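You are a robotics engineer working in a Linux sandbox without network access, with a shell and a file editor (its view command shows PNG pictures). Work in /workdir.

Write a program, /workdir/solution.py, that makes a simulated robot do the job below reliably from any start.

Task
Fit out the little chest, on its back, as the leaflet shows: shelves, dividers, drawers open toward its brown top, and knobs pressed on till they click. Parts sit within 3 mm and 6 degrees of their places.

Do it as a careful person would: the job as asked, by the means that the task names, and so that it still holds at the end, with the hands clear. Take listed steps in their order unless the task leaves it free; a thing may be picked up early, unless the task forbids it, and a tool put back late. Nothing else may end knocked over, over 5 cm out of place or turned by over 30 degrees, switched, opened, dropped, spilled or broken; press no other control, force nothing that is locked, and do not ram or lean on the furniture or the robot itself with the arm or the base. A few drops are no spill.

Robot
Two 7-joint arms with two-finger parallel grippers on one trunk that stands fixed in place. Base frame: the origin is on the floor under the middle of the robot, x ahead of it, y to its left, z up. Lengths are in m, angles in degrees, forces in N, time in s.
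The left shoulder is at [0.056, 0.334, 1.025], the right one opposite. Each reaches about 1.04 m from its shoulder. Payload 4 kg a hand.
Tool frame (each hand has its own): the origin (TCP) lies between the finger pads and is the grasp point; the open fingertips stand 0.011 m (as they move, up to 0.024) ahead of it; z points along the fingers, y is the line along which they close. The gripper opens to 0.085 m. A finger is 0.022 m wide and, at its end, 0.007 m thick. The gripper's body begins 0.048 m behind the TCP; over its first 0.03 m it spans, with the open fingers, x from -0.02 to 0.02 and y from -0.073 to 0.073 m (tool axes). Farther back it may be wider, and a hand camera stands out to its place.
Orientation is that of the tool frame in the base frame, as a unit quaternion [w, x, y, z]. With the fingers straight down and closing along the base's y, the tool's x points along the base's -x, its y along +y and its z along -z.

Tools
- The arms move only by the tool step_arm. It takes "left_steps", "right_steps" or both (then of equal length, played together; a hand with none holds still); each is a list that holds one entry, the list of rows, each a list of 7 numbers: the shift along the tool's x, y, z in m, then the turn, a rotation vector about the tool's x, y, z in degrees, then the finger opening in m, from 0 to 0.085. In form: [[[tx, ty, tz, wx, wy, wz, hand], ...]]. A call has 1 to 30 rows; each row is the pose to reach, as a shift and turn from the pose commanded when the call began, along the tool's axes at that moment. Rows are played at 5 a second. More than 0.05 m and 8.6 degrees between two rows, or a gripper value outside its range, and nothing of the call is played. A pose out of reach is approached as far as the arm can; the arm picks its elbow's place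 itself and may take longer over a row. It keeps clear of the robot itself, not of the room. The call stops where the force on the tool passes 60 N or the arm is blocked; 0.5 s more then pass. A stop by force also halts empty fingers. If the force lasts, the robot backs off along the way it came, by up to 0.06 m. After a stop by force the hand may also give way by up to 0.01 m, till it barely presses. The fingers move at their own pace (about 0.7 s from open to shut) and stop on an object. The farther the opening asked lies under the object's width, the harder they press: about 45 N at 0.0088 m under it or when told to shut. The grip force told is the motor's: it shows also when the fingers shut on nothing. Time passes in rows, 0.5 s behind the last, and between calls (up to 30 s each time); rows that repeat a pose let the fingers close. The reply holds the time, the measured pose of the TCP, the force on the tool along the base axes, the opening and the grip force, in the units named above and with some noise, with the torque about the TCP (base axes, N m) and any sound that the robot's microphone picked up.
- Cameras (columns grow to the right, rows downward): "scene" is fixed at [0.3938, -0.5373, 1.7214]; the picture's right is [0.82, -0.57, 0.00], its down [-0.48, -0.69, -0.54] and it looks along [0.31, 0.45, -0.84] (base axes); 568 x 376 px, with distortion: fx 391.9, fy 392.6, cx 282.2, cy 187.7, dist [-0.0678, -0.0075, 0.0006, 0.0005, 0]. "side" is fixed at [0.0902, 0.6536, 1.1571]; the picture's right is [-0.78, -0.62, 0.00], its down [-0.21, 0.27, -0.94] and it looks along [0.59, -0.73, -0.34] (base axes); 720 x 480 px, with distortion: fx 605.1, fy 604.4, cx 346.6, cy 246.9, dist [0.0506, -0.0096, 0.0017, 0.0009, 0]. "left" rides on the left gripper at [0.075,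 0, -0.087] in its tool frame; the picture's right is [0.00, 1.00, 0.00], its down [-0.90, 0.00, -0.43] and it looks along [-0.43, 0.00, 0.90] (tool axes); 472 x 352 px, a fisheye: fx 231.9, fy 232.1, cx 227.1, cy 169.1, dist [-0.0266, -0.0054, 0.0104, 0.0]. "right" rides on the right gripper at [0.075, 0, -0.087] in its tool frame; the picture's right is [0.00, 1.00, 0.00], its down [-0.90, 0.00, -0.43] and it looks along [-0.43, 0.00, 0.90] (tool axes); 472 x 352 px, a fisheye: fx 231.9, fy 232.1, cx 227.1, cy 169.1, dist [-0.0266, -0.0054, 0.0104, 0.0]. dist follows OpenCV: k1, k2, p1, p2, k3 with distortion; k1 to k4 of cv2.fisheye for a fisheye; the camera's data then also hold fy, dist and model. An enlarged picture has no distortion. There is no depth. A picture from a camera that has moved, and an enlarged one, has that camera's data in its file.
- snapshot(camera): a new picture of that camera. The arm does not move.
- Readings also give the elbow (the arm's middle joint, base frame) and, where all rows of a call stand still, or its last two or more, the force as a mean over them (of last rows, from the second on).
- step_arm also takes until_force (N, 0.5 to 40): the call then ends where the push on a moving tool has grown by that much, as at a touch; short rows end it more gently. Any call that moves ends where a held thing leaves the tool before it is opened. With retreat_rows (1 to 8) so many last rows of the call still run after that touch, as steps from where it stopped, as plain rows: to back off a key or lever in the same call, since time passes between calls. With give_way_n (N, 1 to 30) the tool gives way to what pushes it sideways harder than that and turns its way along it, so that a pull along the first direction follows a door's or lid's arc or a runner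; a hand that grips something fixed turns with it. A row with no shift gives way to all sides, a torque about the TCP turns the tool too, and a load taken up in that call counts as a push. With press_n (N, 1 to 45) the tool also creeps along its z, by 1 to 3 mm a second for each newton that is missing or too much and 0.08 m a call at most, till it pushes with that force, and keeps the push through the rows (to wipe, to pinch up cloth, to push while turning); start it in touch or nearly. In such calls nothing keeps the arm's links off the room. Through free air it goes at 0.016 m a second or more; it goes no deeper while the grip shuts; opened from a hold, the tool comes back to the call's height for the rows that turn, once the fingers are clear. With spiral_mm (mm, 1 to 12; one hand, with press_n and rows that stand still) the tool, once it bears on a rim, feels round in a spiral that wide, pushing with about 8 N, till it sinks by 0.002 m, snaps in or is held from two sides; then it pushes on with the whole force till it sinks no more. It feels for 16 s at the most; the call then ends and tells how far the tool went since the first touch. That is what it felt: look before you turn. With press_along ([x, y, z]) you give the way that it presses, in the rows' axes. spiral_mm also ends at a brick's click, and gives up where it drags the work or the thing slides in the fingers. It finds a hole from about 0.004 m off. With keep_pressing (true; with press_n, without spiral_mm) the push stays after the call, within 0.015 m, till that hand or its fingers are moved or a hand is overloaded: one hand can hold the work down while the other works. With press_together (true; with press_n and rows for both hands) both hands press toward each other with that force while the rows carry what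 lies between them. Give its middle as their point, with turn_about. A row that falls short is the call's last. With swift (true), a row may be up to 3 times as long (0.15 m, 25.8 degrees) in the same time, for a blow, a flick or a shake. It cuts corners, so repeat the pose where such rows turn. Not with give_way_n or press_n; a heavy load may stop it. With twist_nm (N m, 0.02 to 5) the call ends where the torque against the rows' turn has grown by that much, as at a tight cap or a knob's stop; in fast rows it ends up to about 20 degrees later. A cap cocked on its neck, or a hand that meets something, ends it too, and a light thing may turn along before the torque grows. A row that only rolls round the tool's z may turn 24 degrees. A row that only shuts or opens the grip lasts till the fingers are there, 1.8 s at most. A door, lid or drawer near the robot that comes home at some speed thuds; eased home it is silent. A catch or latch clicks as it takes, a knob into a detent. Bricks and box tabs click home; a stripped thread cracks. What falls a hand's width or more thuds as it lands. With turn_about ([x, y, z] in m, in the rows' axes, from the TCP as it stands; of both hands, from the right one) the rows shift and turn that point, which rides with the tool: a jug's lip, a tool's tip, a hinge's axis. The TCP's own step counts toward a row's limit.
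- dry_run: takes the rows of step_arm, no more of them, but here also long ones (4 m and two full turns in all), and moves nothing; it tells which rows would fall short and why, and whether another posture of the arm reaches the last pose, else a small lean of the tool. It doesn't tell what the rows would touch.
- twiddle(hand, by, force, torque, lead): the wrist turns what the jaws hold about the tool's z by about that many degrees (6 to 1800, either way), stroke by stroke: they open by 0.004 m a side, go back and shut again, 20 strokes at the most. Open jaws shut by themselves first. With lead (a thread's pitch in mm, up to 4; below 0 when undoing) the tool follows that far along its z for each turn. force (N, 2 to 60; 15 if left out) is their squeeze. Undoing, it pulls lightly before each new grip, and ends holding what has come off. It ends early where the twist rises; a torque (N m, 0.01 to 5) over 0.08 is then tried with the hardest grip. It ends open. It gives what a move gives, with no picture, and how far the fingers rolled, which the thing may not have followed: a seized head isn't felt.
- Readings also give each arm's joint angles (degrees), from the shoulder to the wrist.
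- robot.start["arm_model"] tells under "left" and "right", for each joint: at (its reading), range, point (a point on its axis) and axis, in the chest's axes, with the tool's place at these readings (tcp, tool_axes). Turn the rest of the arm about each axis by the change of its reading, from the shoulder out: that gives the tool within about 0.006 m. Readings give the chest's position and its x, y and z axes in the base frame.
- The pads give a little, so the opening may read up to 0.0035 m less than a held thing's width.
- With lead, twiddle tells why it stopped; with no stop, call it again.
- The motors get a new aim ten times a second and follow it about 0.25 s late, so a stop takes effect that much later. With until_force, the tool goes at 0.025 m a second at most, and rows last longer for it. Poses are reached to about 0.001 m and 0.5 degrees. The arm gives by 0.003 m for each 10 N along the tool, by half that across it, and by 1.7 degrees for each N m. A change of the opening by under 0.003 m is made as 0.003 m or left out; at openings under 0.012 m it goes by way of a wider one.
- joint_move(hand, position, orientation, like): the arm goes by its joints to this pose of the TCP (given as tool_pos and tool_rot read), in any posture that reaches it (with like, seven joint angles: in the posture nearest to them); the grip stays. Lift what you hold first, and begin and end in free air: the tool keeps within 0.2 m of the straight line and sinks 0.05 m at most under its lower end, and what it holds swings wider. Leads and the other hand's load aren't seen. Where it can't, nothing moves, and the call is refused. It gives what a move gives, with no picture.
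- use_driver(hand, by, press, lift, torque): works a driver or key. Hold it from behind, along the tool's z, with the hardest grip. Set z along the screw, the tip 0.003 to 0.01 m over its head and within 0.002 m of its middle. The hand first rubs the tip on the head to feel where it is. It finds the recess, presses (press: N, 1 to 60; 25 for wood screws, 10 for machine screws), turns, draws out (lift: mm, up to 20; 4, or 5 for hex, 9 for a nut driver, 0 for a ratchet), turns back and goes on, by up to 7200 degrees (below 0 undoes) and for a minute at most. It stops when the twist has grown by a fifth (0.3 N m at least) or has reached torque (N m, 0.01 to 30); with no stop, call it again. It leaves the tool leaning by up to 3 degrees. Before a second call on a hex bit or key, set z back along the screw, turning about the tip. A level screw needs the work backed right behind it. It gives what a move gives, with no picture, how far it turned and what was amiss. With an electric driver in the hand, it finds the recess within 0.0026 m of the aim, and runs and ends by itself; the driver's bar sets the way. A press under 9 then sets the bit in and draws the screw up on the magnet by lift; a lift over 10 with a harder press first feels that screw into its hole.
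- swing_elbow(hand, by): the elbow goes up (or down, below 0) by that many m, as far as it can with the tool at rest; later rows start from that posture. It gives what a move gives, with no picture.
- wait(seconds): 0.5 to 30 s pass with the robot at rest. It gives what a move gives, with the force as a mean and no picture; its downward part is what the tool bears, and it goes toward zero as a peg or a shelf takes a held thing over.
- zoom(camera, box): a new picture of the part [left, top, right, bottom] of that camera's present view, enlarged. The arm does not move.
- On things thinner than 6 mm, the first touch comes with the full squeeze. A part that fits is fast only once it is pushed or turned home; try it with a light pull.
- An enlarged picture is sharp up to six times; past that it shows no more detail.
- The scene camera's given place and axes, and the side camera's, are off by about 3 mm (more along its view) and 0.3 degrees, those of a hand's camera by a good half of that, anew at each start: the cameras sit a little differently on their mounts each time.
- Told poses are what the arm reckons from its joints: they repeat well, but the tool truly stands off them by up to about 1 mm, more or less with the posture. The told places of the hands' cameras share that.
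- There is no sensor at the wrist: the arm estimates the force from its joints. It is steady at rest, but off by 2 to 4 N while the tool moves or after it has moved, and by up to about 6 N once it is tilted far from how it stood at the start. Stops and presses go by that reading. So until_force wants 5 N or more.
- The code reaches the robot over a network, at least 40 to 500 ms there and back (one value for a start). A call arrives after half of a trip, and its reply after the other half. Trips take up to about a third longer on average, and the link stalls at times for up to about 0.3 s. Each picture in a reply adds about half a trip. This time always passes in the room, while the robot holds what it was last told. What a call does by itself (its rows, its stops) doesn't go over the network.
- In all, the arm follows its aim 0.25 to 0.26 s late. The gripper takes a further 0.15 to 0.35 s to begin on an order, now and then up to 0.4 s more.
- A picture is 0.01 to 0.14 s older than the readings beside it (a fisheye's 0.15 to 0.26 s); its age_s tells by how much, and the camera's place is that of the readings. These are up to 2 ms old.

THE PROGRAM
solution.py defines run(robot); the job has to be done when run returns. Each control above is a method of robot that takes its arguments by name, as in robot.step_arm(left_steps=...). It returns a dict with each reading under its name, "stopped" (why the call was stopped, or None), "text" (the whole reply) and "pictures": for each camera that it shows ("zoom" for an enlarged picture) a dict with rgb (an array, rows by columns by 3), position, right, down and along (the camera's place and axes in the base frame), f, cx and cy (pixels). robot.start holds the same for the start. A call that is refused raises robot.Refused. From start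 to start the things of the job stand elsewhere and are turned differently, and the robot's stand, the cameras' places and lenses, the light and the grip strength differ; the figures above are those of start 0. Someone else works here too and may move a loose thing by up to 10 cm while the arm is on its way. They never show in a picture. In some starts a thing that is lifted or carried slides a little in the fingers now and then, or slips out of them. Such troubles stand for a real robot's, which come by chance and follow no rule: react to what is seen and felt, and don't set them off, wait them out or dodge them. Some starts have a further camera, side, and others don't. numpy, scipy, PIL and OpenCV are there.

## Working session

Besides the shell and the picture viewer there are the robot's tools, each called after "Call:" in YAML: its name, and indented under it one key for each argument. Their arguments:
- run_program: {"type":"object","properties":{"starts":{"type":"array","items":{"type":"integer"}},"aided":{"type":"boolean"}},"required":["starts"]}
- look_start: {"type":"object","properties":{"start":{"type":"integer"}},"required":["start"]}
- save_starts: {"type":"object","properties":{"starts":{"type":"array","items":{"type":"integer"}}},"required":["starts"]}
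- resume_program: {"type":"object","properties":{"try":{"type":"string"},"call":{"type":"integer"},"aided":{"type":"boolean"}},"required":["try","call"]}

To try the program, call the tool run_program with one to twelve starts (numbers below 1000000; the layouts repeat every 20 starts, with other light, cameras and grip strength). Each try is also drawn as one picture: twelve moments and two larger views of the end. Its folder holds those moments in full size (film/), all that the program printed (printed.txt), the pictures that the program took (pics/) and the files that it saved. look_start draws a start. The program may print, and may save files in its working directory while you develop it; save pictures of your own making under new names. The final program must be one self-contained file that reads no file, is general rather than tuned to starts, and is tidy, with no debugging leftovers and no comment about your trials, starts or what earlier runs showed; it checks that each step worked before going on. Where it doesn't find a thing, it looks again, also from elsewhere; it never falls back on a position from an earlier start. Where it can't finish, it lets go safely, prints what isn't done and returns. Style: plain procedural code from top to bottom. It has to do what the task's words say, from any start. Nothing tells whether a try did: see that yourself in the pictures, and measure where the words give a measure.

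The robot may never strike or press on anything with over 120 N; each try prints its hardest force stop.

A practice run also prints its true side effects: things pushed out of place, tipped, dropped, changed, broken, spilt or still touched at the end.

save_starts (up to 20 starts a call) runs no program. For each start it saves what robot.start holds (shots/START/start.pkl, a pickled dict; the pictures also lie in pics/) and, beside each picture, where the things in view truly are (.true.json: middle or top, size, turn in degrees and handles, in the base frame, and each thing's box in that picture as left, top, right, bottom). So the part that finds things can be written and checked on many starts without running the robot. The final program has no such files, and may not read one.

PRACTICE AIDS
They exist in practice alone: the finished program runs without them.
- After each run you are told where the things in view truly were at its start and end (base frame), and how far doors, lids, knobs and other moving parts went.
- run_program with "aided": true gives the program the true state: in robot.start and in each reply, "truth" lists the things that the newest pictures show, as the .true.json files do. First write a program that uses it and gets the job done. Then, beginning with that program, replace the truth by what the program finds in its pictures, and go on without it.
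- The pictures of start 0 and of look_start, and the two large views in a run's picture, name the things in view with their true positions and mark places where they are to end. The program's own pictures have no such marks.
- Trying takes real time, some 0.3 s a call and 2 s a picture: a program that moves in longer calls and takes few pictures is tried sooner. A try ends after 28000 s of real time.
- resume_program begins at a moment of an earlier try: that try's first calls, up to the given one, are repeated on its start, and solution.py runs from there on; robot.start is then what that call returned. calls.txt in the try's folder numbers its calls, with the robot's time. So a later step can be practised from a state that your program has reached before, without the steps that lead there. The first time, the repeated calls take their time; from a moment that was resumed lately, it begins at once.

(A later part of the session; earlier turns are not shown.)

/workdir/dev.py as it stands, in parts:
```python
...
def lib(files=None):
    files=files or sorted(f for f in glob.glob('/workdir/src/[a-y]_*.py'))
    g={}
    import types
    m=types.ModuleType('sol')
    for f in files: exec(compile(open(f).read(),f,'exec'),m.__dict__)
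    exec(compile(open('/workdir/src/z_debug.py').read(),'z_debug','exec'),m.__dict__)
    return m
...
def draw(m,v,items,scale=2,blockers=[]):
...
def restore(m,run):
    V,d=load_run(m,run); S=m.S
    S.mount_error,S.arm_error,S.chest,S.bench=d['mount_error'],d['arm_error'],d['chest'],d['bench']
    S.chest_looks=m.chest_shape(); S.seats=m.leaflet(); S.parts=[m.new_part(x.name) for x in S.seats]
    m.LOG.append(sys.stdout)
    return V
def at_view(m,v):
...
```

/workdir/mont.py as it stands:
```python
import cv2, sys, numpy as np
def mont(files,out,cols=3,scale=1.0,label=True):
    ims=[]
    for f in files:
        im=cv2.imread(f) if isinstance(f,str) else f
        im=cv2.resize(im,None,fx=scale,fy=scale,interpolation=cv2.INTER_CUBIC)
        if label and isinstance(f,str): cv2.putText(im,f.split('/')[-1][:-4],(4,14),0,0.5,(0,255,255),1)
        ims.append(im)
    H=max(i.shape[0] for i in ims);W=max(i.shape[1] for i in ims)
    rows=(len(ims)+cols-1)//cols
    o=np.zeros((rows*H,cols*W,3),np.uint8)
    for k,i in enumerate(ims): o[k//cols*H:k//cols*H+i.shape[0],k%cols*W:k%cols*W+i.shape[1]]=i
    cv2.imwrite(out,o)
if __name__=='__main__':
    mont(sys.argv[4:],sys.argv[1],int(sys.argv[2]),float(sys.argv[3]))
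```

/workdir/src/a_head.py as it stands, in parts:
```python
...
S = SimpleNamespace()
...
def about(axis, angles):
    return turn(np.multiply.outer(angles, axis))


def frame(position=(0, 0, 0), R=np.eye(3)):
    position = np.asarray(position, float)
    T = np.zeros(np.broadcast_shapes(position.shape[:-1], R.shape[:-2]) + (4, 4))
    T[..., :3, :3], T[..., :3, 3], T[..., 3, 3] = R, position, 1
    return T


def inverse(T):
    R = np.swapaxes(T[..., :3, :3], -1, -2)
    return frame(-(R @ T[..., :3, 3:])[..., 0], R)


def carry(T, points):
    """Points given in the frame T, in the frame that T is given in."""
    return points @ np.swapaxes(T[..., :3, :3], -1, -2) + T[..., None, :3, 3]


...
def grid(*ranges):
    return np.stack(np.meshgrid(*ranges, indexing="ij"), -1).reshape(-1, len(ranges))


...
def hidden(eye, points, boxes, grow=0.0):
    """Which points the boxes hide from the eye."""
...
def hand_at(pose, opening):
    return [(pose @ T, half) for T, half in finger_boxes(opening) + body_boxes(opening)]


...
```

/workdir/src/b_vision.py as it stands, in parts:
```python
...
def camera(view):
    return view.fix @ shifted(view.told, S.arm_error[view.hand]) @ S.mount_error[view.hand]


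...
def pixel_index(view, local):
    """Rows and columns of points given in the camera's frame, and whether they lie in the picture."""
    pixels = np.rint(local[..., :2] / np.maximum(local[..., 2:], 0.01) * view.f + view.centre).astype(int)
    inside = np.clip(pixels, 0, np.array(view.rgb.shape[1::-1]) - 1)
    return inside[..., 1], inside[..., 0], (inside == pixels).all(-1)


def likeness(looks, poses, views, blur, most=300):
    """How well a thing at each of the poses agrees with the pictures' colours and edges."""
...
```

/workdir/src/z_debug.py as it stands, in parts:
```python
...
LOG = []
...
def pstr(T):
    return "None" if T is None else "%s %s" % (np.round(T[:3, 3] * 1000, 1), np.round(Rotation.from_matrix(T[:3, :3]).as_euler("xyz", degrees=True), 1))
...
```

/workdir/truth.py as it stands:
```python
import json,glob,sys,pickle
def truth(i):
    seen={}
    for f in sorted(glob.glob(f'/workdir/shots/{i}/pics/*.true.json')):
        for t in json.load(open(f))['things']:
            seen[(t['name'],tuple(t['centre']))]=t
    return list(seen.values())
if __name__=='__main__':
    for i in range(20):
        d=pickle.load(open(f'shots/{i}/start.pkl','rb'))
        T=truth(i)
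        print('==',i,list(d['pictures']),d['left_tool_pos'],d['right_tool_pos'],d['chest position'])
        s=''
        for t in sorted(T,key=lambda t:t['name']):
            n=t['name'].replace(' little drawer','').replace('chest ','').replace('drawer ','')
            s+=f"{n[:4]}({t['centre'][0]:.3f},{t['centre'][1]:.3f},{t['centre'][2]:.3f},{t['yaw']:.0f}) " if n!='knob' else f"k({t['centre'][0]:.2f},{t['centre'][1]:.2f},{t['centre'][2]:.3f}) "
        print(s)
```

View /workdir/v/a.png

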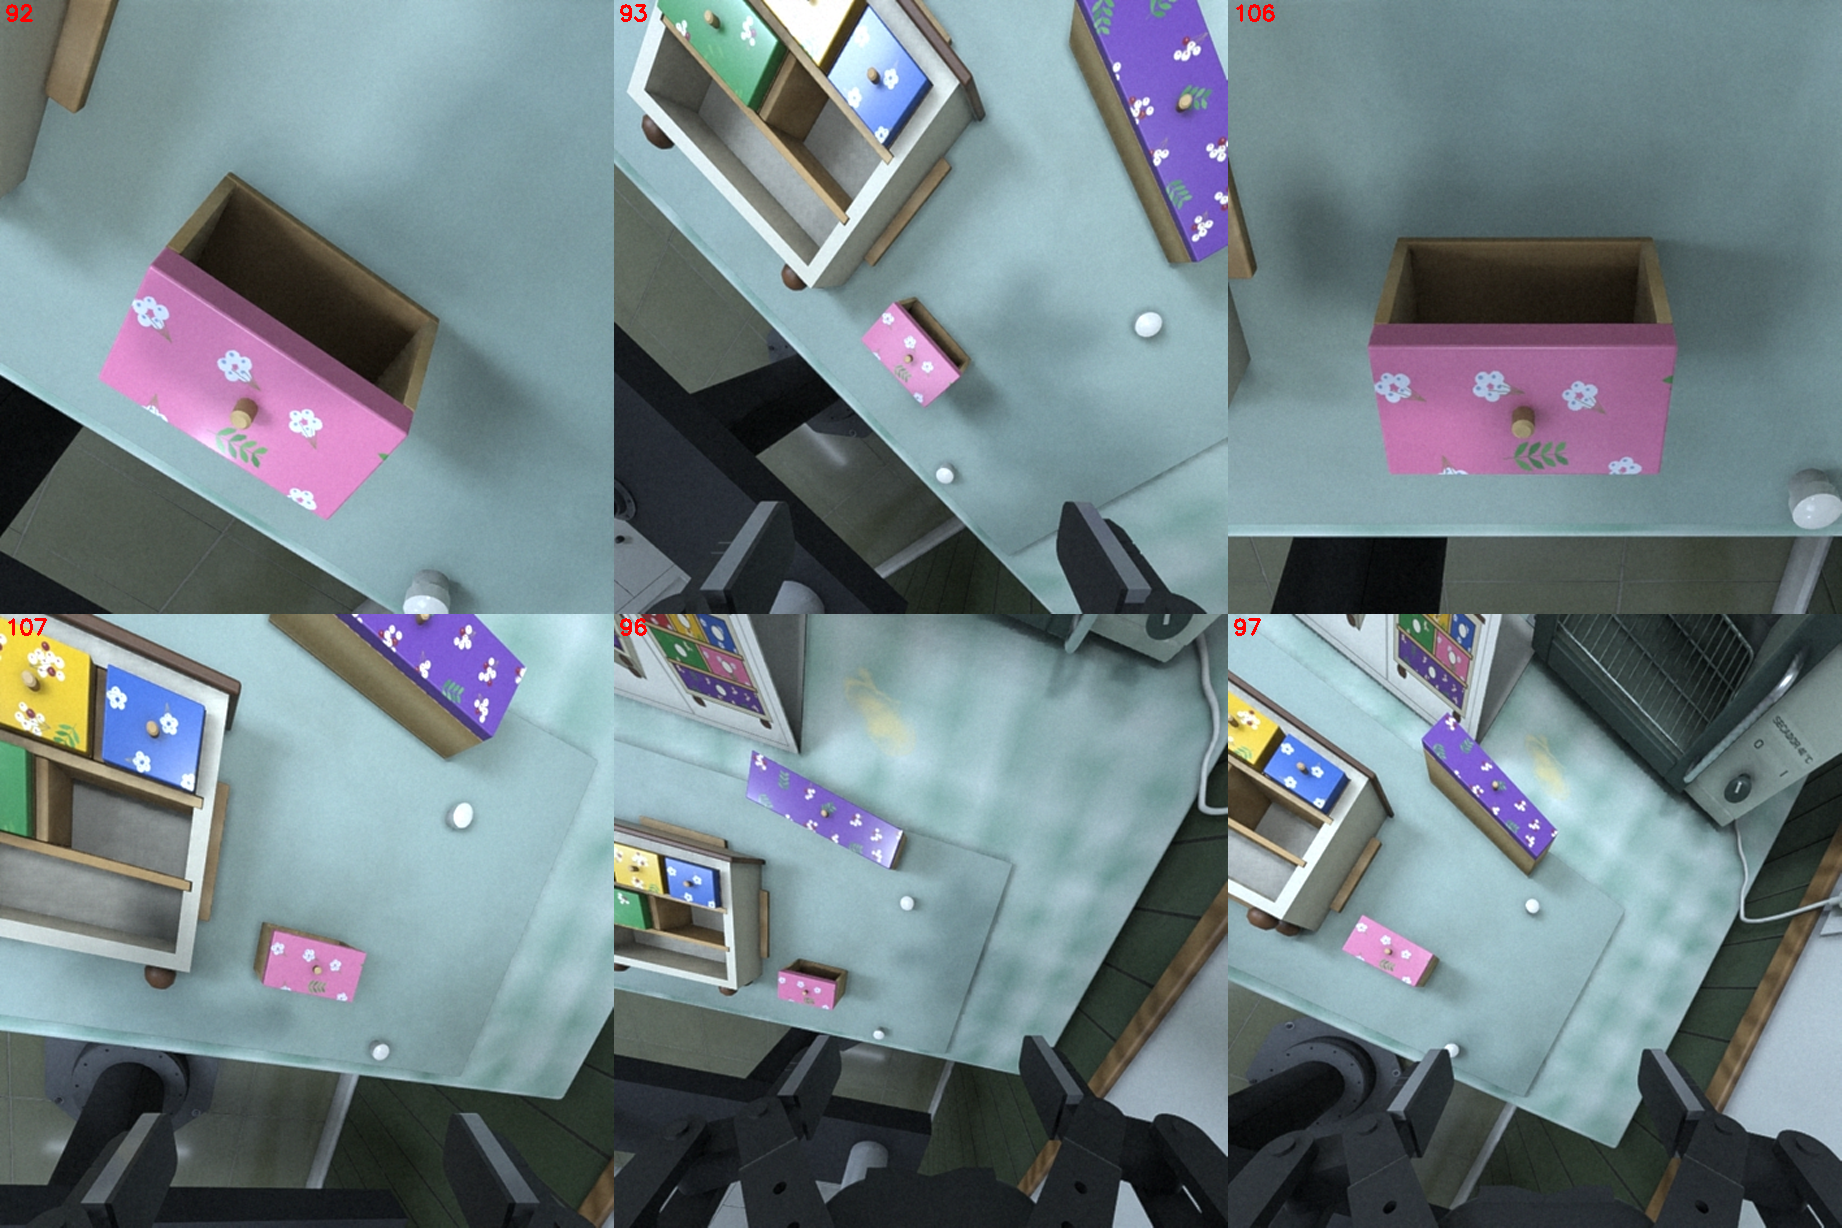

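```bash
cd /workdir && cat > huestat.py <<'E'
from dev import *
import os
m=lib(); S=m.S
np.set_printoptions(suppress=True,linewidth=220)
for run in sorted(glob.glob('runs/00[78]_*')):
    run=run.split('/')[1]
    V=restore(m,run); m.LOG[:]=[open(os.devnull,'w')]
    white={}
    for h in m.HANDS:
        px=[]
        for v in V[:10]:
            if v.hand==h and v.f>300:
                L=S.chest_looks; P=m.carry(S.chest,L.face[L.colour==list(L.names).index('white')])
                r,c,ins=m.pixel_index(v,m.carry(m.inverse(m.camera(v)),P)); px.append(v.rgb[r,c][ins])
        px=np.concatenate(px).astype(float); white[h]=np.median(px,0)
    out={}
    for v in V[9:]:
        at_view(m,v)
        for p in S.parts:
            if p.kind=='drawer' and p.placed and v.f>400:
                P=m.carry(p.pose,m.grid(np.linspace(-.8,.8,9)*p.half[0],np.linspace(-.8,.8,9)*p.half[1],[p.half[2]]))
                r,c,ins=m.pixel_index(v,m.carry(m.inverse(m.camera(v)),P))
                ins&=~m.hidden(m.camera(v)[:3,3],P,m.hand_at(v.tools['left'],.085)+m.hand_at(v.tools['right'],.085))
                if ins.sum()>50: out.setdefault((p.name,v.hand),[]).append(np.median(v.rgb[r,c][ins],0))
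    def hs(c): 
        h,s,_=cv2.cvtColor(np.float32(c/255)[None,None],cv2.COLOR_RGB2HSV)[0,0]; return '%3d/%.2f'%(h,s)
    for h in m.HANDS:
        print(run[4:],h[0],white[h],'|',' '.join('%s %s>%s'%(n[:3],hs(np.median(out[n,h],0)),hs(np.median(out[n,h],0)/white[h]*white[h].mean())) for n,_,_ in m.DRAWERS if (n,h) in out))
E
python3 huestat.py 2>&1 | grep -v Warn
```

```text
start0 l [255. 253. 230.] | red   1/0.63>358/0.60 yel  44/0.71> 44/0.68 blu 223/0.48>225/0.53 gre 122/0.42>131/0.42 pin 340/0.35>326/0.34 pur 270/0.40>263/0.45
start0 r [233. 226. 202.] | red   4/0.46>355/0.40 yel  42/0.59> 43/0.53 blu 222/0.49>224/0.56 gre 118/0.30>138/0.32 pin 340/0.35>321/0.33 pur 261/0.32>252/0.39
start13 l [238. 228. 203.] | red   2/0.65>357/0.61 yel  44/0.74> 46/0.70 blu  30/0.39> 27/0.29 gre 119/0.45>131/0.47
start13 r [225.5 214.  192. ] | red   0/0.68>356/0.67 yel  42/0.66> 45/0.61 blu 219/0.57>221/0.64
start16 l [231.5 217.5 196.5] | red   0/0.66>357/0.62
start16 r [193.5 186.  169. ] | red 359/0.71>356/0.69
start6 l [250. 244. 224.] | red   1/0.67>358/0.65 yel  46/0.68> 48/0.64 blu  29/0.40> 26/0.33 gre 114/0.46>123/0.43
start6 r [254.5 253.  233. ] | red  16/0.64> 14/0.60 yel  46/0.59> 46/0.55 blu 218/0.55>221/0.59
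start21 l [230. 226. 218.] | red 358/0.63>357/0.62 yel  45/0.67> 46/0.65 blu 217/0.46>218/0.49 gre 126/0.45>130/0.46 pin 338/0.32>331/0.31 pur 264/0.43>261/0.45
start21 r [218. 216. 205.] | red   2/0.49>358/0.47 yel  46/0.62> 47/0.59 blu 222/0.48>224/0.51 gre 121/0.28>131/0.29 pin 333/0.37>325/0.36 pur 263/0.34>258/0.37
start22 l [246.5 238.5 222. ] | red 359/0.57>355/0.56 yel  33/0.44> 33/0.37 blu 100/0.31>114/0.25
start22 r [252. 238. 213.] | red   8/0.58>  4/0.50 yel  46/0.71> 50/0.66 blu 220/0.59>222/0.65 gre 121/0.48>131/0.51
start23 l [220. 214. 198.] | red   0/0.63>357/0.62 yel  44/0.69> 45/0.65 blu 221/0.45>223/0.50 gre 124/0.44>132/0.46 pin 328/0.37>313/0.35 pur 266/0.45>260/0.49
start23 r [208. 200. 183.] | red   0/0.51>354/0.49 yel  42/0.64> 44/0.59 blu 224/0.48>225/0.54 gre 114/0.29>133/0.30 pin 338/0.36>323/0.34 pur 269/0.36>259/0.41
start24 l [224. 227. 214.] | 
start24 r [223. 224. 207.] | 
start25 l [206.  198.5 180. ] | 
start25 r [199.5 194.  175. ] | 
start26 l [197.  198.5 187. ] | red 358/0.64>356/0.64 yel  47/0.65> 46/0.63 blu 105/0.26>113/0.21
start26 r [214. 227. 230.] | red 351/0.48>353/0.51 yel  51/0.65> 47/0.68 blu 221/0.68>222/0.65 gre 146/0.34>139/0.29
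start27 l [255. 254. 252.] | red   0/0.62>  0/0.61 yel  49/0.65> 49/0.65 blu 222/0.59>222/0.59 gre 149/0.00>205/0.01
start27 r [250. 237. 220.] | red  18/0.44> 16/0.36 yel  38/0.58> 41/0.53 blu 224/0.43>224/0.50 gre 107/0.27>128/0.26
start28 l [249.  246.  237.5] | red   0/0.62>359/0.61 yel  45/0.59> 45/0.58 blu 223/0.44>223/0.46 gre 124/0.43>128/0.44 pin 339/0.33>333/0.32 pur 270/0.41>266/0.43
start28 r [255. 253. 236.] | red   5/0.50>  1/0.46 yel  44/0.59> 44/0.56 blu 222/0.45>224/0.49 gre 102/0.32>111/0.27 pin 342/0.35>333/0.34 pur 270/0.33>264/0.37
start29 l [213. 205. 185.] | red   0/0.66>356/0.64 yel  44/0.71> 46/0.67 blu 222/0.46>223/0.53 gre 118/0.43>129/0.45 pin 334/0.32>312/0.30 pur 269/0.39>259/0.45
start29 r [231.5 218.  194. ] | red   5/0.53>358/0.45 yel  40/0.65> 43/0.58 blu 227/0.46>227/0.55 gre 108/0.31>134/0.29 pin 339/0.39>319/0.36 pur 271/0.34>256/0.41
start32 l [216.5 217.  205. ] | red   0/0.60>357/0.60 yel  46/0.70> 46/0.69 blu 222/0.47>224/0.50 gre 128/0.47>132/0.47 pin 333/0.35>325/0.36 pur 263/0.42>261/0.46
start32 r [246.5 231.  205. ] | red   4/0.51>356/0.44 yel  42/0.65> 46/0.58 blu 222/0.44>224/0.53 gre 109/0.31>135/0.30 pin 345/0.39>325/0.35 pur 273/0.30>256/0.38
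start33 l [229. 227. 206.] | red   1/0.64>357/0.62 yel  46/0.70> 46/0.67 blu 215/0.42>219/0.48 gre 122/0.46>130/0.46 pin 337/0.36>322/0.35 pur 264/0.40>259/0.46
start33 r [251.  244.  222.5] | red   4/0.50>358/0.45 yel  45/0.64> 47/0.59 blu 219/0.46>221/0.52 gre 113/0.32>129/0.31 pin 336/0.36>320/0.35 pur 268/0.34>259/0.40
start36 l [232. 225. 203.] | red   1/0.66>357/0.63 yel  45/0.74> 47/0.70 blu 216/0.35>220/0.43 gre 118/0.44>129/0.45 pin 342/0.38>327/0.36 pur 270/0.41>261/0.47
start36 r [250. 240. 216.] | red   6/0.56>  1/0.49 yel  43/0.65> 45/0.59 blu 220/0.41>223/0.49 gre 109/0.30>132/0.28 pin 340/0.39>323/0.36 pur 270/0.32>257/0.38
```

```bash
cd /workdir && grep -E "^\[(28[5-9]|29[0-9]|30[0-9]|34[0-9]|35[0-9]|36[0-9]|41[3-9]|42[0-9]|43[0-3]) " runs/008_start32/log.txt | cut -c1-210 | grep -v swing
```

```text
[285  498.7 c 68.2]    . view 107 right f951
[285  498.7 c 68.3]    chest right backing 0.97 (-0.10 -0.22 0.05 | -0.00 0.02 -0.03)
[285  498.7 c 68.7]    best purple [0.79 0.79 0.54 0.49 0.42 0.27 0.36]
[285  498.7 c 68.7]    seated? purple (-0.91 0.01 0.41 | 0.25 0.07 -0.12)
[285  498.7 c 68.7] DONE purple
[286  502.6 c 68.8]    . r n9 [ 0.67  -0.428  0.88 ] err [-0.4 -0.4  0. ] 0.2 F [0.4, -0.5, 1.4] M [0.04, 0.22, 0.08] w85.2 q [24, 83, -49, 54, -50] ey-0.36   
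[287  502.6 c 68.8]    . view 108 right f1092
[287  502.6 c 69.1] inspect knob [ 697.7 -432.6  772.3] [-180.    89.3   97.8] [(0.47, 0.62), (0.39, 0.67), (0.34, 0.63), (0.8, 0.65), (0.48, 0.54), (0.46, 0.56)]
[287  502.6 c 71.7] JOB knob right cost 21.0 w18 tilt 9,8 STAGE [ 540.4 -200.3  778.1] [90. 90.  0.]
[288  512.4 c 71.7]    . r n29 [ 0.698 -0.436  0.823] err [ 0.2 -0.   0.1] 0.2 F [2.0, -0.4, 0.6] M [0.09, 0.22, 0.04] w31.6 q [-8, 48, 0, 73, 110] ey-0.44   
[289  512.4 c 71.7]    . view 109 right f1176
[289  512.4 c 71.7] take knob backing 0.61 moved (3.12 1.92 -1.70 | -2.36 -0.69 -0.01) flat True
[290  513.8 c 71.7]    . r n1 [ 0.7   -0.433  0.808] err [-0.1 -0.   0.7] 0.2 F [0.3, 0.4, 1.0] M [0.01, 0.26, -0.07] w31.6 q [-8, 49, 0, 72, 111] ey-0.44   
[291  515.5 c 71.7]    . r n5 [ 0.7   -0.433  0.79 ] err [ 0.3 -0.   0.9] 0.3 F [-0.9, 0.6, 2.8] M [0.25, -0.08, 0.07] w31.6 q [-8, 49, 0, 70, 111] ey-0.44  {'until_force': 10} 
[292  516.9 c 71.8]    . r n1 [ 0.7   -0.434  0.791] err [ 0.4 -0.8  1.3] 0.4 F [-0.5, 0.0, 2.6] M [0.24, -0.27, 0.05] w18.0 q [-8, 49, 0, 70, 112] ey-0.44 T  
[293  518.4 c 71.8]    . r n4 [ 0.699 -0.433  0.806] err [-0.5  0.1 -0.1] 0.4 F [1.1, 0.2, 0.7] M [0.0, 0.19, 0.06] w18.0 q [-9, 49, 0, 71, 111] ey-0.44   
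[294  521.4 c 71.8]    . r n11 [ 0.54  -0.203  0.819] err [-0.  -0.2  0.1] 0.3 F [-0.8, 0.0, 1.1] M [-0.14, -0.02, -0.02] w18.0 q [-7, 95, -4, 43, 82] ey-0.31   
[295  521.4 c 71.8]    . view 110 right f1049
[295  521.4 c 71.8]    hold knob backing 0.72 (-0.74 1.45 -1.86 | 0.04 -0.27 0.00)
[296  522.9 c 71.8]    . r n1 [ 0.539 -0.206  0.806] err [-0.3 -0.4 -0.3] 0.3 F [-0.2, 0.6, 1.8] M [-0.11, 0.11, 0.05] w18.0 q [-8, 96, -4, 41, 83] ey-0.32   
[297  524.5 c 71.8]    . r n4 [ 0.539 -0.205  0.799] err [ 0.  -0.2  1.9] 0.3 F [-0.6, 0.0, 6.5] M [-0.05, 0.17, 0.0] w18.0 q [-8, 96, -4, 40, 83] ey-0.31 T {'until_force': 8} 
[298  526.2 c 71.8]    . r n1 [ 0.539 -0.205  0.799] err [-0.2 -0.2  1.9] 0.3 F [0.0, 0.3, 2.6] M [-0.04, 0.13, 0.01] w24.8 q [-8, 96, -4, 40, 83] ey-0.31 T  
[299  528.2 c 71.8]    . r n6 [ 0.539 -0.205  0.833] err [0.1 0.1 0.6] 0.3 F [1.7, 0.5, 1.2] M [-0.15, 0.37, -0.03] w24.8 q [-8, 95, -4, 45, 82] ey-0.32   
[301  537.3 c 71.9]    . l n29 [0.461 0.311 1.011] err [1.1 0.9 0.1] 0.3 F [0.6, -1.3, -0.2] M [0.21, -0.02, 0.02] w85.2 q [26, 109, -36, 62, -79] ey0.33   
[302  539.6 c 72.0]    . r n8 [ 0.538 -0.196  0.893] err [ 0.5  0.2 -0. ] 0.4 F [-0.3, -1.5, 1.4] M [0.21, 0.1, 0.11] w85.2 q [0, 93, 23, 54, 77] ey-0.23   
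[303  539.6 c 72.0]    . view 111 right f1103
[303  539.6 c 72.3] inspect knob None [(0.42, 0.9), (0.42, 0.87), (0.4, 0.81), (0.35, 0.88), (0.37, 0.81), (0.38, 0.84)]
[304  543.4 c 72.4]    . r n11 [ 0.581 -0.239  0.984] err [ 0.2 -0.2 -0.2] 0.3 F [-0.4, 1.6, 0.8] M [-0.24, 0.03, -0.04] w85.2 q [4, 57, -11, 93, 57] ey-0.30   
[305  543.4 c 72.4]    . view 112 right f356
[305  543.4 c 72.8] inspect knob [ 537.8 -202.4  778.4] [-15.7   5.8  -1.6] [(0.49, 0.73), (0.65, 0.86), (0.56, 0.66), (0.5, 0.53), (0.52, 0.67), (0.34, 0.35)]
[306  546.2 c 72.9]    . r n6 [ 0.54  -0.197  0.893] err [-0.3 -0.1  0.4] 0.2 F [-1.1, 0.3, -0.5] M [-0.03, 0.03, 0.07] w85.2 q [10, 71, 5, 79, 38] ey-0.19   
[307  546.2 c 72.9]    . view 113 right f1099
[307  546.2 c 73.3] inspect knob None [(0.46, 0.93), (0.45, 0.84), (0.37, 0.83), (0.39, 0.8), (0.4, 0.79), (0.43, 0.84)]
[307  546.2 c 73.3] JOB knob False
[308  549.5 c 73.4]    . r n8 [ 0.737 -0.334  0.887] err [-0.2 -0.4 -0.7] 0.2 F [1.8, -0.5, 2.0] M [0.03, 0.22, 0.05] w85.2 q [9, 63, 17, 56, 70] ey-0.26   
[309  549.5 c 73.4]    . view 114 right f1088
[309  549.5 c 73.7] inspect knob [ 766.5 -337.6  780. ] [0.9 0.7 0. ] [(0.79, 1.1), (0.56, 1.15), (0.45, 0.83), (0.43, 0.8), (0.39, 0.8), (0.8, 1.09)]
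[309  549.5 c 74.6] JOB knob right cost 0.2 w18 tilt 7,8 seat [679.4 -56.3 850.4] [  -0.   -0. -165.]
[340  606.2 c 77.4]    . l n6 [0.581 0.001 0.899] err [ 0.1 -0.1  0.6] 0.2 F [0.4, -0.8, -0.5] M [0.16, 0.11, -0.07] w25.2 q [-3, 56, 2, 74, -3] ey0.17   
[341  606.2 c 77.5]    . view 124 left f415
[341  606.2 c 77.5]    chest left backing 0.91 (-0.46 -0.11 0.14 | -0.00 0.00 0.02)
[342  606.2 c 77.5]    . view 125 right f933
[342  606.2 c 77.6]    chest right backing 0.97 (-0.29 -0.17 0.59 | 0.01 0.02 0.00)
[342  606.2 c 77.7]    best knob [0.75 0.56]
[342  606.2 c 77.7]    seated? knob (-0.35 0.11 0.31 | 0.03 0.29 -0.00)
[342  606.2 c 77.7] DONE knob
[343  609.6 c 77.8]    . l n8 [0.487 0.214 0.894] err [-0.3 -0.1  0.2] 0.2 F [-0.2, -1.8, 2.0] M [0.21, -0.01, 0.14] w85.2 q [-6, 84, 15, 74, 28] ey0.25   
[344  609.6 c 77.8]    . view 126 left f1099
[344  609.6 c 78.2] inspect knob [484.4 221.4 774.5] [7.2 1.9 0.2] [(0.48, 0.84), (0.53, 0.79), (0.44, 0.59), (0.43, 0.58), (0.43, 0.54), (0.49, 0.84)]
[344  609.6 c 79.4] JOB knob left cost 0.2 w18 tilt 2,8 seat [679.4  -0.3 850.4] [ -0.  -0. 150.]
[345  613.8 c 79.5]    . l n7 [0.485 0.221 0.825] err [ 0.2 -0.3  0.3] 0.3 F [0.2, -0.7, 1.2] M [0.28, 0.17, 0.0] w31.6 q [-19, 103, 15, 44, 62] ey0.33   
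[346  613.8 c 79.5]    . view 127 left f1164
[346  613.8 c 79.5] take knob backing 0.47 moved (1.80 -1.38 -1.31 | 1.19 -12.54 -0.07) flat False
[347  615.5 c 79.5]    . l n2 [0.487 0.219 0.811] err [ 0.2 -0.5 -0.6] 0.1 F [0.6, -0.4, 1.1] M [0.04, 0.05, 0.08] w31.6 q [-12, 98, 22, 51, 51] ey0.27   
[348  617.2 c 79.5]    . l n5 [0.488 0.219 0.795] err [0.7 0.1 1.8] 0.4 F [-1.3, -0.2, 6.6] M [-0.07, -0.28, 0.05] w31.6 q [-11, 99, 23, 49, 50] ey0.27  {'until_force': 10} 
[349  618.6 c 79.5]    . l n1 [0.489 0.219 0.796] err [ 1.6 -0.4  0.5] 0.6 F [0.3, -1.2, 5.1] M [0.1, -0.52, -0.01] w18.0 q [-11, 99, 23, 48, 50] ey0.27 T  
[350  620.1 c 79.5]    . l n4 [0.487 0.219 0.81 ] err [-0.6 -0.2 -1.5] 0.1 F [0.6, -1.8, -1.1] M [0.22, 0.03, 0.0] w18.0 q [-12, 99, 22, 51, 50] ey0.27   
[351  623.8 c 79.6]    . l n14 [0.677 0.002 0.899] err [ 0.5  0.1 -1.3] 0.3 F [-1.1, 0.9, 1.4] M [-0.05, -0.11, 0.04] w18.0 q [-3, 45, 3, 71, 0] ey0.18   
[352  623.8 c 79.6]    . view 128 left f560
[352  623.8 c 79.7]    chest left backing 0.80 (-0.60 -0.00 0.05 | 0.00 -0.00 0.03)
[353  623.8 c 79.7]    . view 129 right f984
[353  623.8 c 79.7]    chest right backing 0.97 (-0.03 -0.00 0.32 | 0.01 0.02 0.00)
[353  623.8 c 80.0]    hold knob backing 0.46 (0.61 0.16 -11.86 | 0.00 -14.49 -0.01)
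[353  623.8 c 80.0]    host yellow backing 0.82 [0.4 1.  0.1]
[354  627.4 c 80.1]    . l n7 [0.669 0.006 0.886] err [-0.  -0.1 -1.2] 0.3 F [0.5, -1.0, 2.0] M [0.31, 0.24, -0.04] w18.0 q [-4, 73, 3, 39, 0] ey0.21 T  
[354  627.4 c 80.1]    peck [0. 0. 0.] reached [ 0.14  0.13 -1.22  0.17 -0.23  0.18]
[355  630.1 c 80.1]    . l n10 [0.67  0.006 0.874] err [ 0.5 -0.4 -0.4] 0.3 F [-1.1, -0.3, 2.8] M [0.37, -0.06, 0.08] w18.0 q [-4, 74, 3, 37, 0] ey0.21 T {'until_force': 16} 
[356  631.9 c 80.1]    . l n5 [0.67  0.006 0.874] err [ 0.4 -0.4  4.4] 0.2 F [-2.9, 0.8, 8.0] M [0.37, -0.09, 0.07] w18.0 q [-4, 74, 3, 37, 0] ey0.21 T {'until_force': 26} 
[357  633.6 c 80.1]    . l n5 [0.67  0.006 0.874] err [ 0.4 -0.5  9.3] 0.4 F [-5.7, 1.5, 14.0] M [0.34, -0.08, 0.07] w18.0 q [-4, 75, 3, 36, 0] ey0.21 T {'until_force': 36} 
[358  635.8 c 80.1]    . l n1 [0.668 0.007 0.873] err [-1.1  0.8  8.1] 0.3 F [0.1, -0.9, 1.0] M [0.47, 0.03, 0.09] w25.2 q [-4, 75, 3, 36, 0] ey0.21 T  
[359  637.8 c 80.1]    . l n6 [0.67  0.006 0.899] err [ 0.5 -0.4 -0.7] 0.4 F [0.1, 1.1, -0.9] M [-0.1, -0.01, 0.01] w25.2 q [-4, 72, 3, 41, 0] ey0.21   
[360  637.8 c 80.1]    . view 130 left f405
[360  637.8 c 80.2]    chest left backing 0.90 (-0.37 -0.22 0.07 | -0.00 -0.00 0.01)
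[361  637.8 c 80.2]    . view 131 right f971
[361  637.8 c 80.2]    chest right backing 0.97 (-0.20 -0.14 0.54 | 0.01 0.03 0.01)
[361  637.8 c 80.3]    best knob [0.37 0.37]
[362  641.4 c 80.4]    . l n9 [0.617 0.02  0.937] err [ 0.2 -0.3  0. ] 0.2 F [0.6, -0.8, -1.1] M [0.14, 0.01, 0.08] w85.2 q [2, 80, 31, 47, 15] ey0.16   
[363  641.4 c 80.4]    . view 132 left f1111
[363  641.4 c 80.5] inspect knob None []
[364  643.7 c 80.6]    . l n5 [0.607 0.018 1.041] err [ 0.5 -0.1 -1. ] 0.2 F [0.5, -2.0, -0.3] M [0.28, 0.07, 0.12] w85.2 q [-5, 63, 12, 68, 23] ey0.21   
[365  643.7 c 80.6]    . view 133 left f358
[365  643.7 c 81.0] inspect knob None [(0.0, 0.63), (0.0, 0.42), (0.0, 0.6), (0.08, 0.27), (0.0, 0.21), (0.0, -0.08)]
[365  643.7 c 81.0] JOB knob False
[366  647.7 c 81.1]    . l n11 [0.493 0.36  0.893] err [-0.5  0.3 -0.2] 0.3 F [-0.2, -1.3, -0.5] M [0.32, -0.13, -0.09] w85.2 q [4, 84, 7, 75, 25] ey0.31   
[367  647.7 c 81.1]    . view 134 left f1099
[367  647.7 c 81.4] inspect knob [488.8 363.1 776.7] [1.2 2.2 0. ] [(0.61, 0.75), (0.43, 0.78), (0.42, 0.57), (0.42, 0.57), (0.43, 0.54), (0.45, 0.77)]
[367  647.7 c 82.5] JOB knob left cost 0.0 w18 tilt 2,0 seat [630.4  41.7 850.5] [ -0.  -0. 150.]
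[368  651.2 c 82.5]    . l n5 [0.49  0.363 0.828] err [0.  0.2 0.3] 0.2 F [-0.4, -0.1, -0.1] M [0.17, -0.11, 0.0] w31.6 q [3, 105, 0, 43, 19] ey0.34   
[369  651.2 c 82.5]    . view 135 left f1126
[369  651.2 c 82.5] take knob backing 0.06 moved (-1.35 1.26 1.39 | 0.57 2.41 0.00) flat True
[413  724.8 c 87.5]    . view 152 right f224
[414  728.1 c 87.6]    . r n10 [ 0.614 -0.269  1.062] err [-0.3  0.   0.3] 0.2 F [1.4, -0.6, 0.6] M [0.09, 0.29, 0.08] w84.8 q [22, 72, 3, 70, 7] ey-0.25   
[415  728.1 c 87.6]    . view 153 right f218
[416  733.2 c 89.7]    . r n10 [ 0.541 -0.203  0.892] err [-0.3 -0.4 -0.6] 0.4 F [1.3, 1.0, -0.5] M [-0.07, 0.17, 0.15] w84.8 q [20, 71, -24, 83, -23] ey-0.24   
[417  733.2 c 89.7]    . view 154 right f1088
[417  733.2 c 90.0] inspect knob [ 540.3 -202.7  782.3] [-180.    89.9   91.1] [(0.41, 0.71), (0.38, 0.7), (0.65, 0.66), (0.29, 0.56), (0.27, 0.58), (0.42, 0.76)]
[417  733.2 c 91.6] JOB knob right cost 14.1 w18 tilt 55,35 STAGE [ 540.4 -200.3  778.1] [  0.   0. 120.]
[418  740.7 c 91.6]    . r n22 [ 0.54  -0.224  0.828] err [-0.3 -0.4  0.3] 0.2 F [-0.8, 0.9, 1.9] M [-0.53, 0.17, -0.19] w32.0 q [-27, 93, -35, 55, 132] ey-0.53   
[419  740.7 c 91.6]    . view 155 right f1214
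[419  740.7 c 91.6] take knob backing 0.62 moved (-1.70 -2.47 1.40 | 0.79 -1.62 0.41) flat False
[420  742.0 c 91.6]    . r n1 [ 0.538 -0.226  0.817] err [-0.3 -0.8 -0.3] 0.2 F [0.0, 0.9, 2.0] M [-0.4, 0.15, -0.02] w32.0 q [-27, 94, -35, 52, 133] ey-0.53   
[421  743.8 c 91.6]    . r n5 [ 0.537 -0.225  0.799] err [-0.5  0.3 -0.4] 0.2 F [-0.7, 1.8, 0.1] M [-0.25, -0.03, -0.2] w32.0 q [-27, 94, -35, 51, 134] ey-0.54  {'until_force': 10} 
[422  745.4 c 91.6]    . r n1 [ 0.537 -0.225  0.799] err [-0.3  0.1 -0.1] 0.1 F [-0.4, 1.3, 0.9] M [-0.3, 0.01, -0.07] w0.0 q [-27, 94, -35, 51, 134] ey-0.54 T  
[423  746.9 c 91.6]    . r n1 [ 0.537 -0.225  0.799] err [-0.3  0.1 -0. ] 0.1 F [-0.4, 1.5, 0.8] M [-0.31, 0.02, -0.06] w32.0 q [-27, 94, -35, 51, 134] ey-0.54 T  
[424  748.9 c 91.6]    . r n6 [ 0.538 -0.225  0.829] err [ 0.5 -0.3  0.1] 0.1 F [-0.2, 0.0, 0.9] M [-0.44, 0.07, -0.18] w32.0 q [-28, 94, -35, 53, 131] ey-0.53   
[426  754.6 c 91.8]    . r n17 [ 0.533 -0.201  0.899] err [-0.2  0.5  0.1] 0.5 F [1.2, -0.7, 1.4] M [0.17, 0.24, -0.15] w85.2 q [16, 106, 14, 36, 115] ey-0.22   
[427  754.6 c 91.8]    . view 156 right f1098
[427  754.6 c 92.1] inspect knob None [(0.37, 0.71), (0.41, 0.73), (0.38, 0.71), (0.36, 0.66), (0.38, 0.8), (0.44, 0.69)]
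[428  758.0 c 92.2]    . r n9 [ 0.487 -0.231  0.989] err [-0.7  0.4 -0.1] 0.4 F [-0.5, -0.1, 1.3] M [-0.15, 0.05, -0.07] w85.2 q [18, 107, -6, 46, 98] ey-0.30   
[429  758.0 c 92.2]    . view 157 right f356
[429  758.0 c 92.5] inspect knob [ 536.6 -201.   778.5] [177.4  -8.3   0.4] [(0.62, 0.78), (0.41, 0.71), (0.56, 0.77), (0.31, 0.75), (0.41, 0.66), (0.48, 0.5)]
[430  763.1 c 92.6]    . l n18 [0.461 0.31  1.011] err [1.  0.8 0. ] 0.2 F [1.9, -0.9, -0.6] M [0.22, 0.43, -0.11] w85.2 q [30, 109, -36, 62, -79] ey0.32   
[431  765.2 c 92.6]    . r n6 [ 0.534 -0.196  0.893] err [ 0.2 -0.   0.3] 0.1 F [1.6, 0.2, 2.3] M [0.02, 0.26, -0.03] w85.2 q [22, 95, 10, 51, 89] ey-0.17   
[432  765.2 c 92.7]    . view 158 right f1100
[432  765.2 c 93.0] inspect knob None [(0.41, 0.89), (0.46, 0.88), (0.36, 0.76), (0.34, 0.87), (0.34, 0.76), (0.5, 0.9)]
[432  765.2 c 93.0] JOB knob False
[433  768.5 c 93.1]    . l n9 [0.587 0.278 1.018] err [-0.4 -0.5 -0.3] 0.2 F [-0.9, 0.8, -0.2] M [-0.06, -0.07, 0.02] w85.2 q [27, 88, -16, 58, -66] ey0.27   
```

```bash
cd /workdir && python3 dev.py 008_start32 108 111 113 126 127 128 133 154 158
```

```text
(no output)
```

View /workdir/v/a.png

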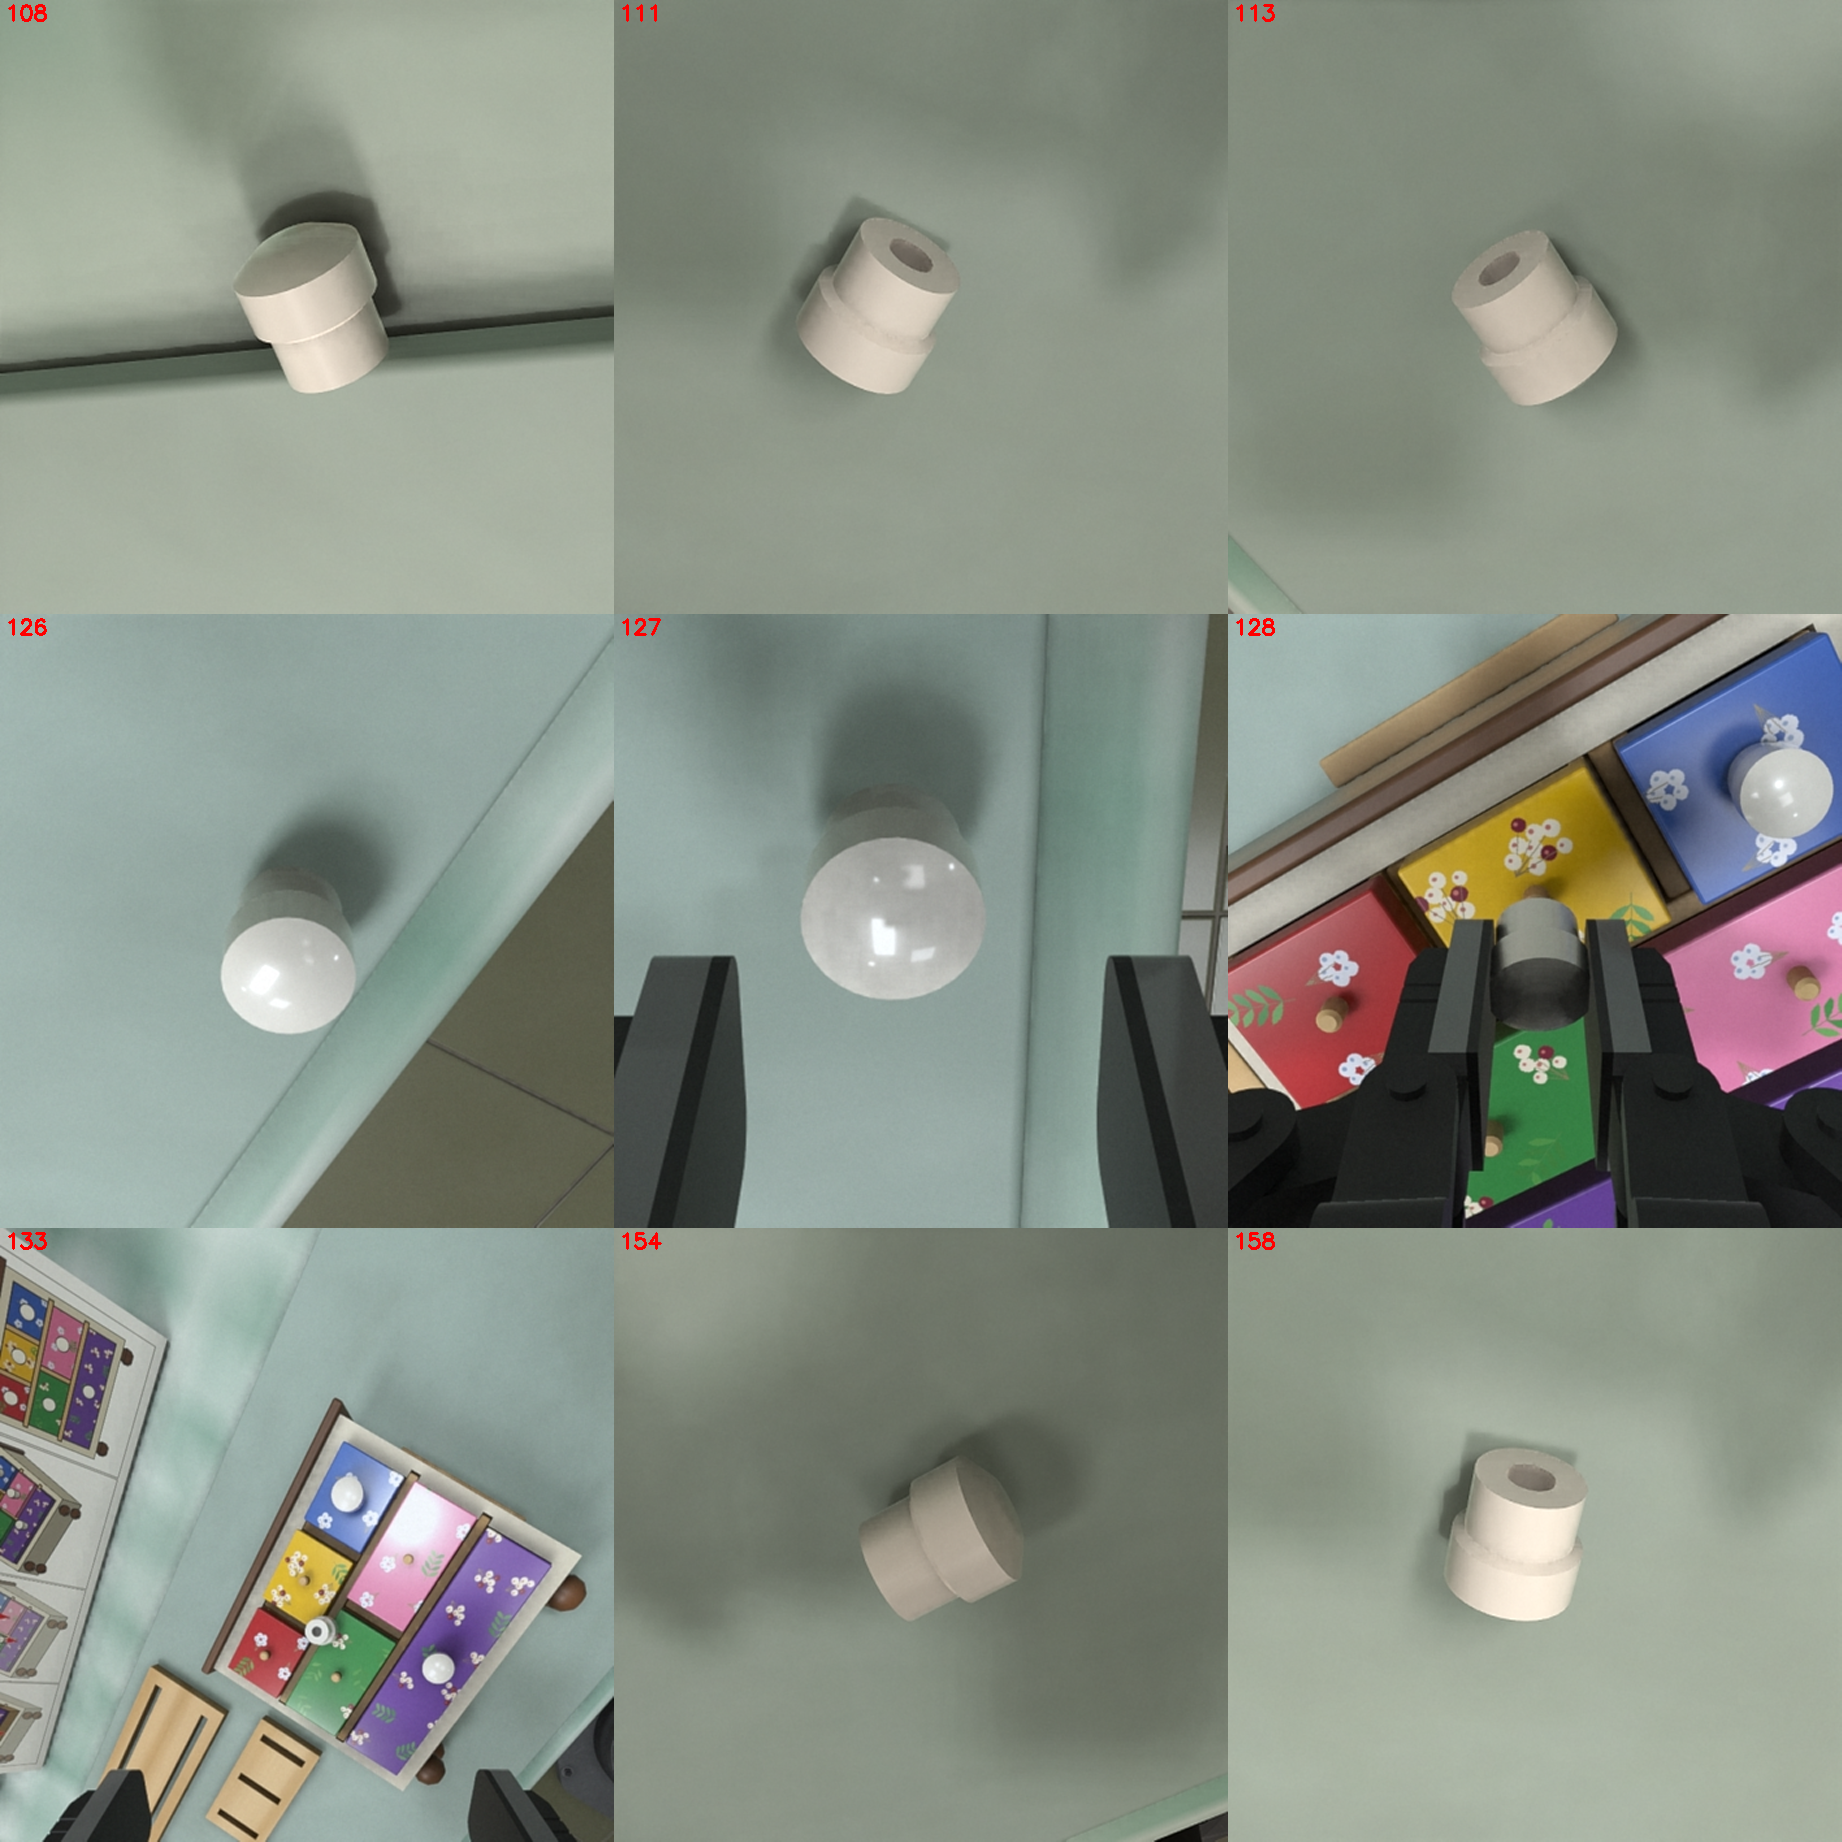

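```bash
cd /workdir && cat truth.py room.py | head -40; cat > kview.py <<'E'
from dev import *
import os
m=lib(); S=m.S
V=restore(m,'008_start32'); m.LOG[:]=[open(os.devnull,'w')]
ims=[]
for i,p,yaws in ((111,(.536,-.2,.778),None),(154,(.536,-.2,.778),None),(158,(.536,-.2,.778),None),(108,(.699,-.431,.769),None),(126,(.486,.218,.778),0),(127,(.486,.218,.778),0)):
    v=V[i]; at_view(m,v); part=S.parts[-1]
    best=(0,None)
    t=time.time()
    for yaw in (range(0,360,20) if yaws is None else [0]):
        for dx,dy in m.grid((-.002,0,.002),(-.002,0,.002)):
            T=m.frame(np.add(p,(dx,dy,0)),m.about(m.Z,yaw)@(m.about(m.Y,90) if yaws is None else np.eye(3)))
            sp=(.001,.003,.003,8,4,1) if yaws is None else (.003,.003,.0004,.1,.1,.1)
            pose,b=m.fit(part.looks,T,[v],sp)
            if b>best[0]: best=b,pose
    print(i,'%.2f'%best[0],m.pstr(best[1]),np.round(best[1][:3,2],2),m.likeness(part.looks,best[1][None],[v],.001),time.time()-t)
    ims.append(draw(m,v,[(part.looks,best[1])],3)[300:1000,350:1050])
mont(ims,'v/a.png',3)
E
python3 kview.py 2>&1 | grep -v -i "warn\|return"
```

```text
import json,glob,sys,pickle
def truth(i):
    seen={}
    for f in sorted(glob.glob(f'/workdir/shots/{i}/pics/*.true.json')):
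        for t in json.load(open(f))['things']:
            seen[(t['name'],tuple(t['centre']))]=t
    return list(seen.values())
if __name__=='__main__':
    for i in range(20):
        d=pickle.load(open(f'shots/{i}/start.pkl','rb'))
        T=truth(i)
        print('==',i,list(d['pictures']),d['left_tool_pos'],d['right_tool_pos'],d['chest position'])
        s=''
        for t in sorted(T,key=lambda t:t['name']):
            n=t['name'].replace(' little drawer','').replace('chest ','').replace('drawer ','')
            s+=f"{n[:4]}({t['centre'][0]:.3f},{t['centre'][1]:.3f},{t['centre'][2]:.3f},{t['yaw']:.0f}) " if n!='knob' else f"k({t['centre'][0]:.2f},{t['centre'][1]:.2f},{t['centre'][2]:.3f}) "
        print(s)
from vt import *
from truth import truth
from mont import mont
def cen(i):
    d=[t['centre'] for t in truth(i) if t['name']=='chest divider']
    return np.array([d[0][0]-0.0093,min(x[1] for x in d)-0.145,0])
def box(lo,hi):
    c=np.array([[x,y,z] for x in(lo[0],hi[0]) for y in(lo[1],hi[1]) for z in(lo[2],hi[2])])
    return [c[[0,1,3,2]],c[[4,5,7,6]],c[[0,1,5,4]],c[[2,3,7,6]]]
if __name__=='__main__':
    polys=[np.array([[-.155,-.42,.769],[.195,-.42,.769],[.195,.42,.769],[-.155,.42,.769]]),
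       np.array([[.215,-.11,.76],[.215,.31,.76],[.34,.31,1.03],[.34,-.11,1.03]]),
       np.array([[-.18,-.56,.76],[.5,-.56,.76],[.5,.7,.76],[-.18,.7,.76]])]+box([.33,-.5,.76],[.6,-.1,1.0])
    ims=[]
    for i,c in((11,'scene'),(4,'scene'),(1,'scene'),(7,'scene')):
        p=load(f'shots/{i}/pics/000_{c}.png');S=1.7
        im=cv2.resize(p['rgb'][:,:,::-1],None,fx=S,fy=S,interpolation=cv2.INTER_CUBIC)
        for Q in polys:
            Q=np.concatenate([np.linspace(a,b,10) for a,b in zip(Q,np.roll(Q,-1,0))])
            u=(proj(p,Q+cen(i))+.5)*S-.5
            cv2.polylines(im,[np.round(u*16).astype(np.int32)],True,(0,0,255),1,cv2.LINE_AA,4)
        ims.append(im)
    mont(ims,'v/a.png',2)
111 0.72 [ 536.8 -200.3  779.6] [174.2  89.7  84.9] [ 0.01 -1.   -0.01] [0.71333843] 1.9921135902404785
154 0.61 [ 539.  -201.9  779.9] [-164.8   89.8  106.2] [ 0.02 -1.   -0.  ] [0.67494456] 1.7814805507659912
158 0.74 [ 536.1 -199.1  779.6] [177.4  89.6 106. ] [ 0.32 -0.95 -0.01] [0.80587899] 1.839568853378296
108 0.78 [ 698.2 -431.9  771. ] [177.3  89.4  95.1] [ 0.14 -0.99 -0.01] [0.66762278] 1.8558180332183838
126 0.70 [485.9 218.2 778.3] [-0.  0. -0.] [0. 0. 1.] [0.70738072] 0.15031099319458008
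127 0.65 [486.1 217.7 778.3] [-0.  0. -0.] [0. 0. 1.] [0.67522262] 0.1670083999633789
```

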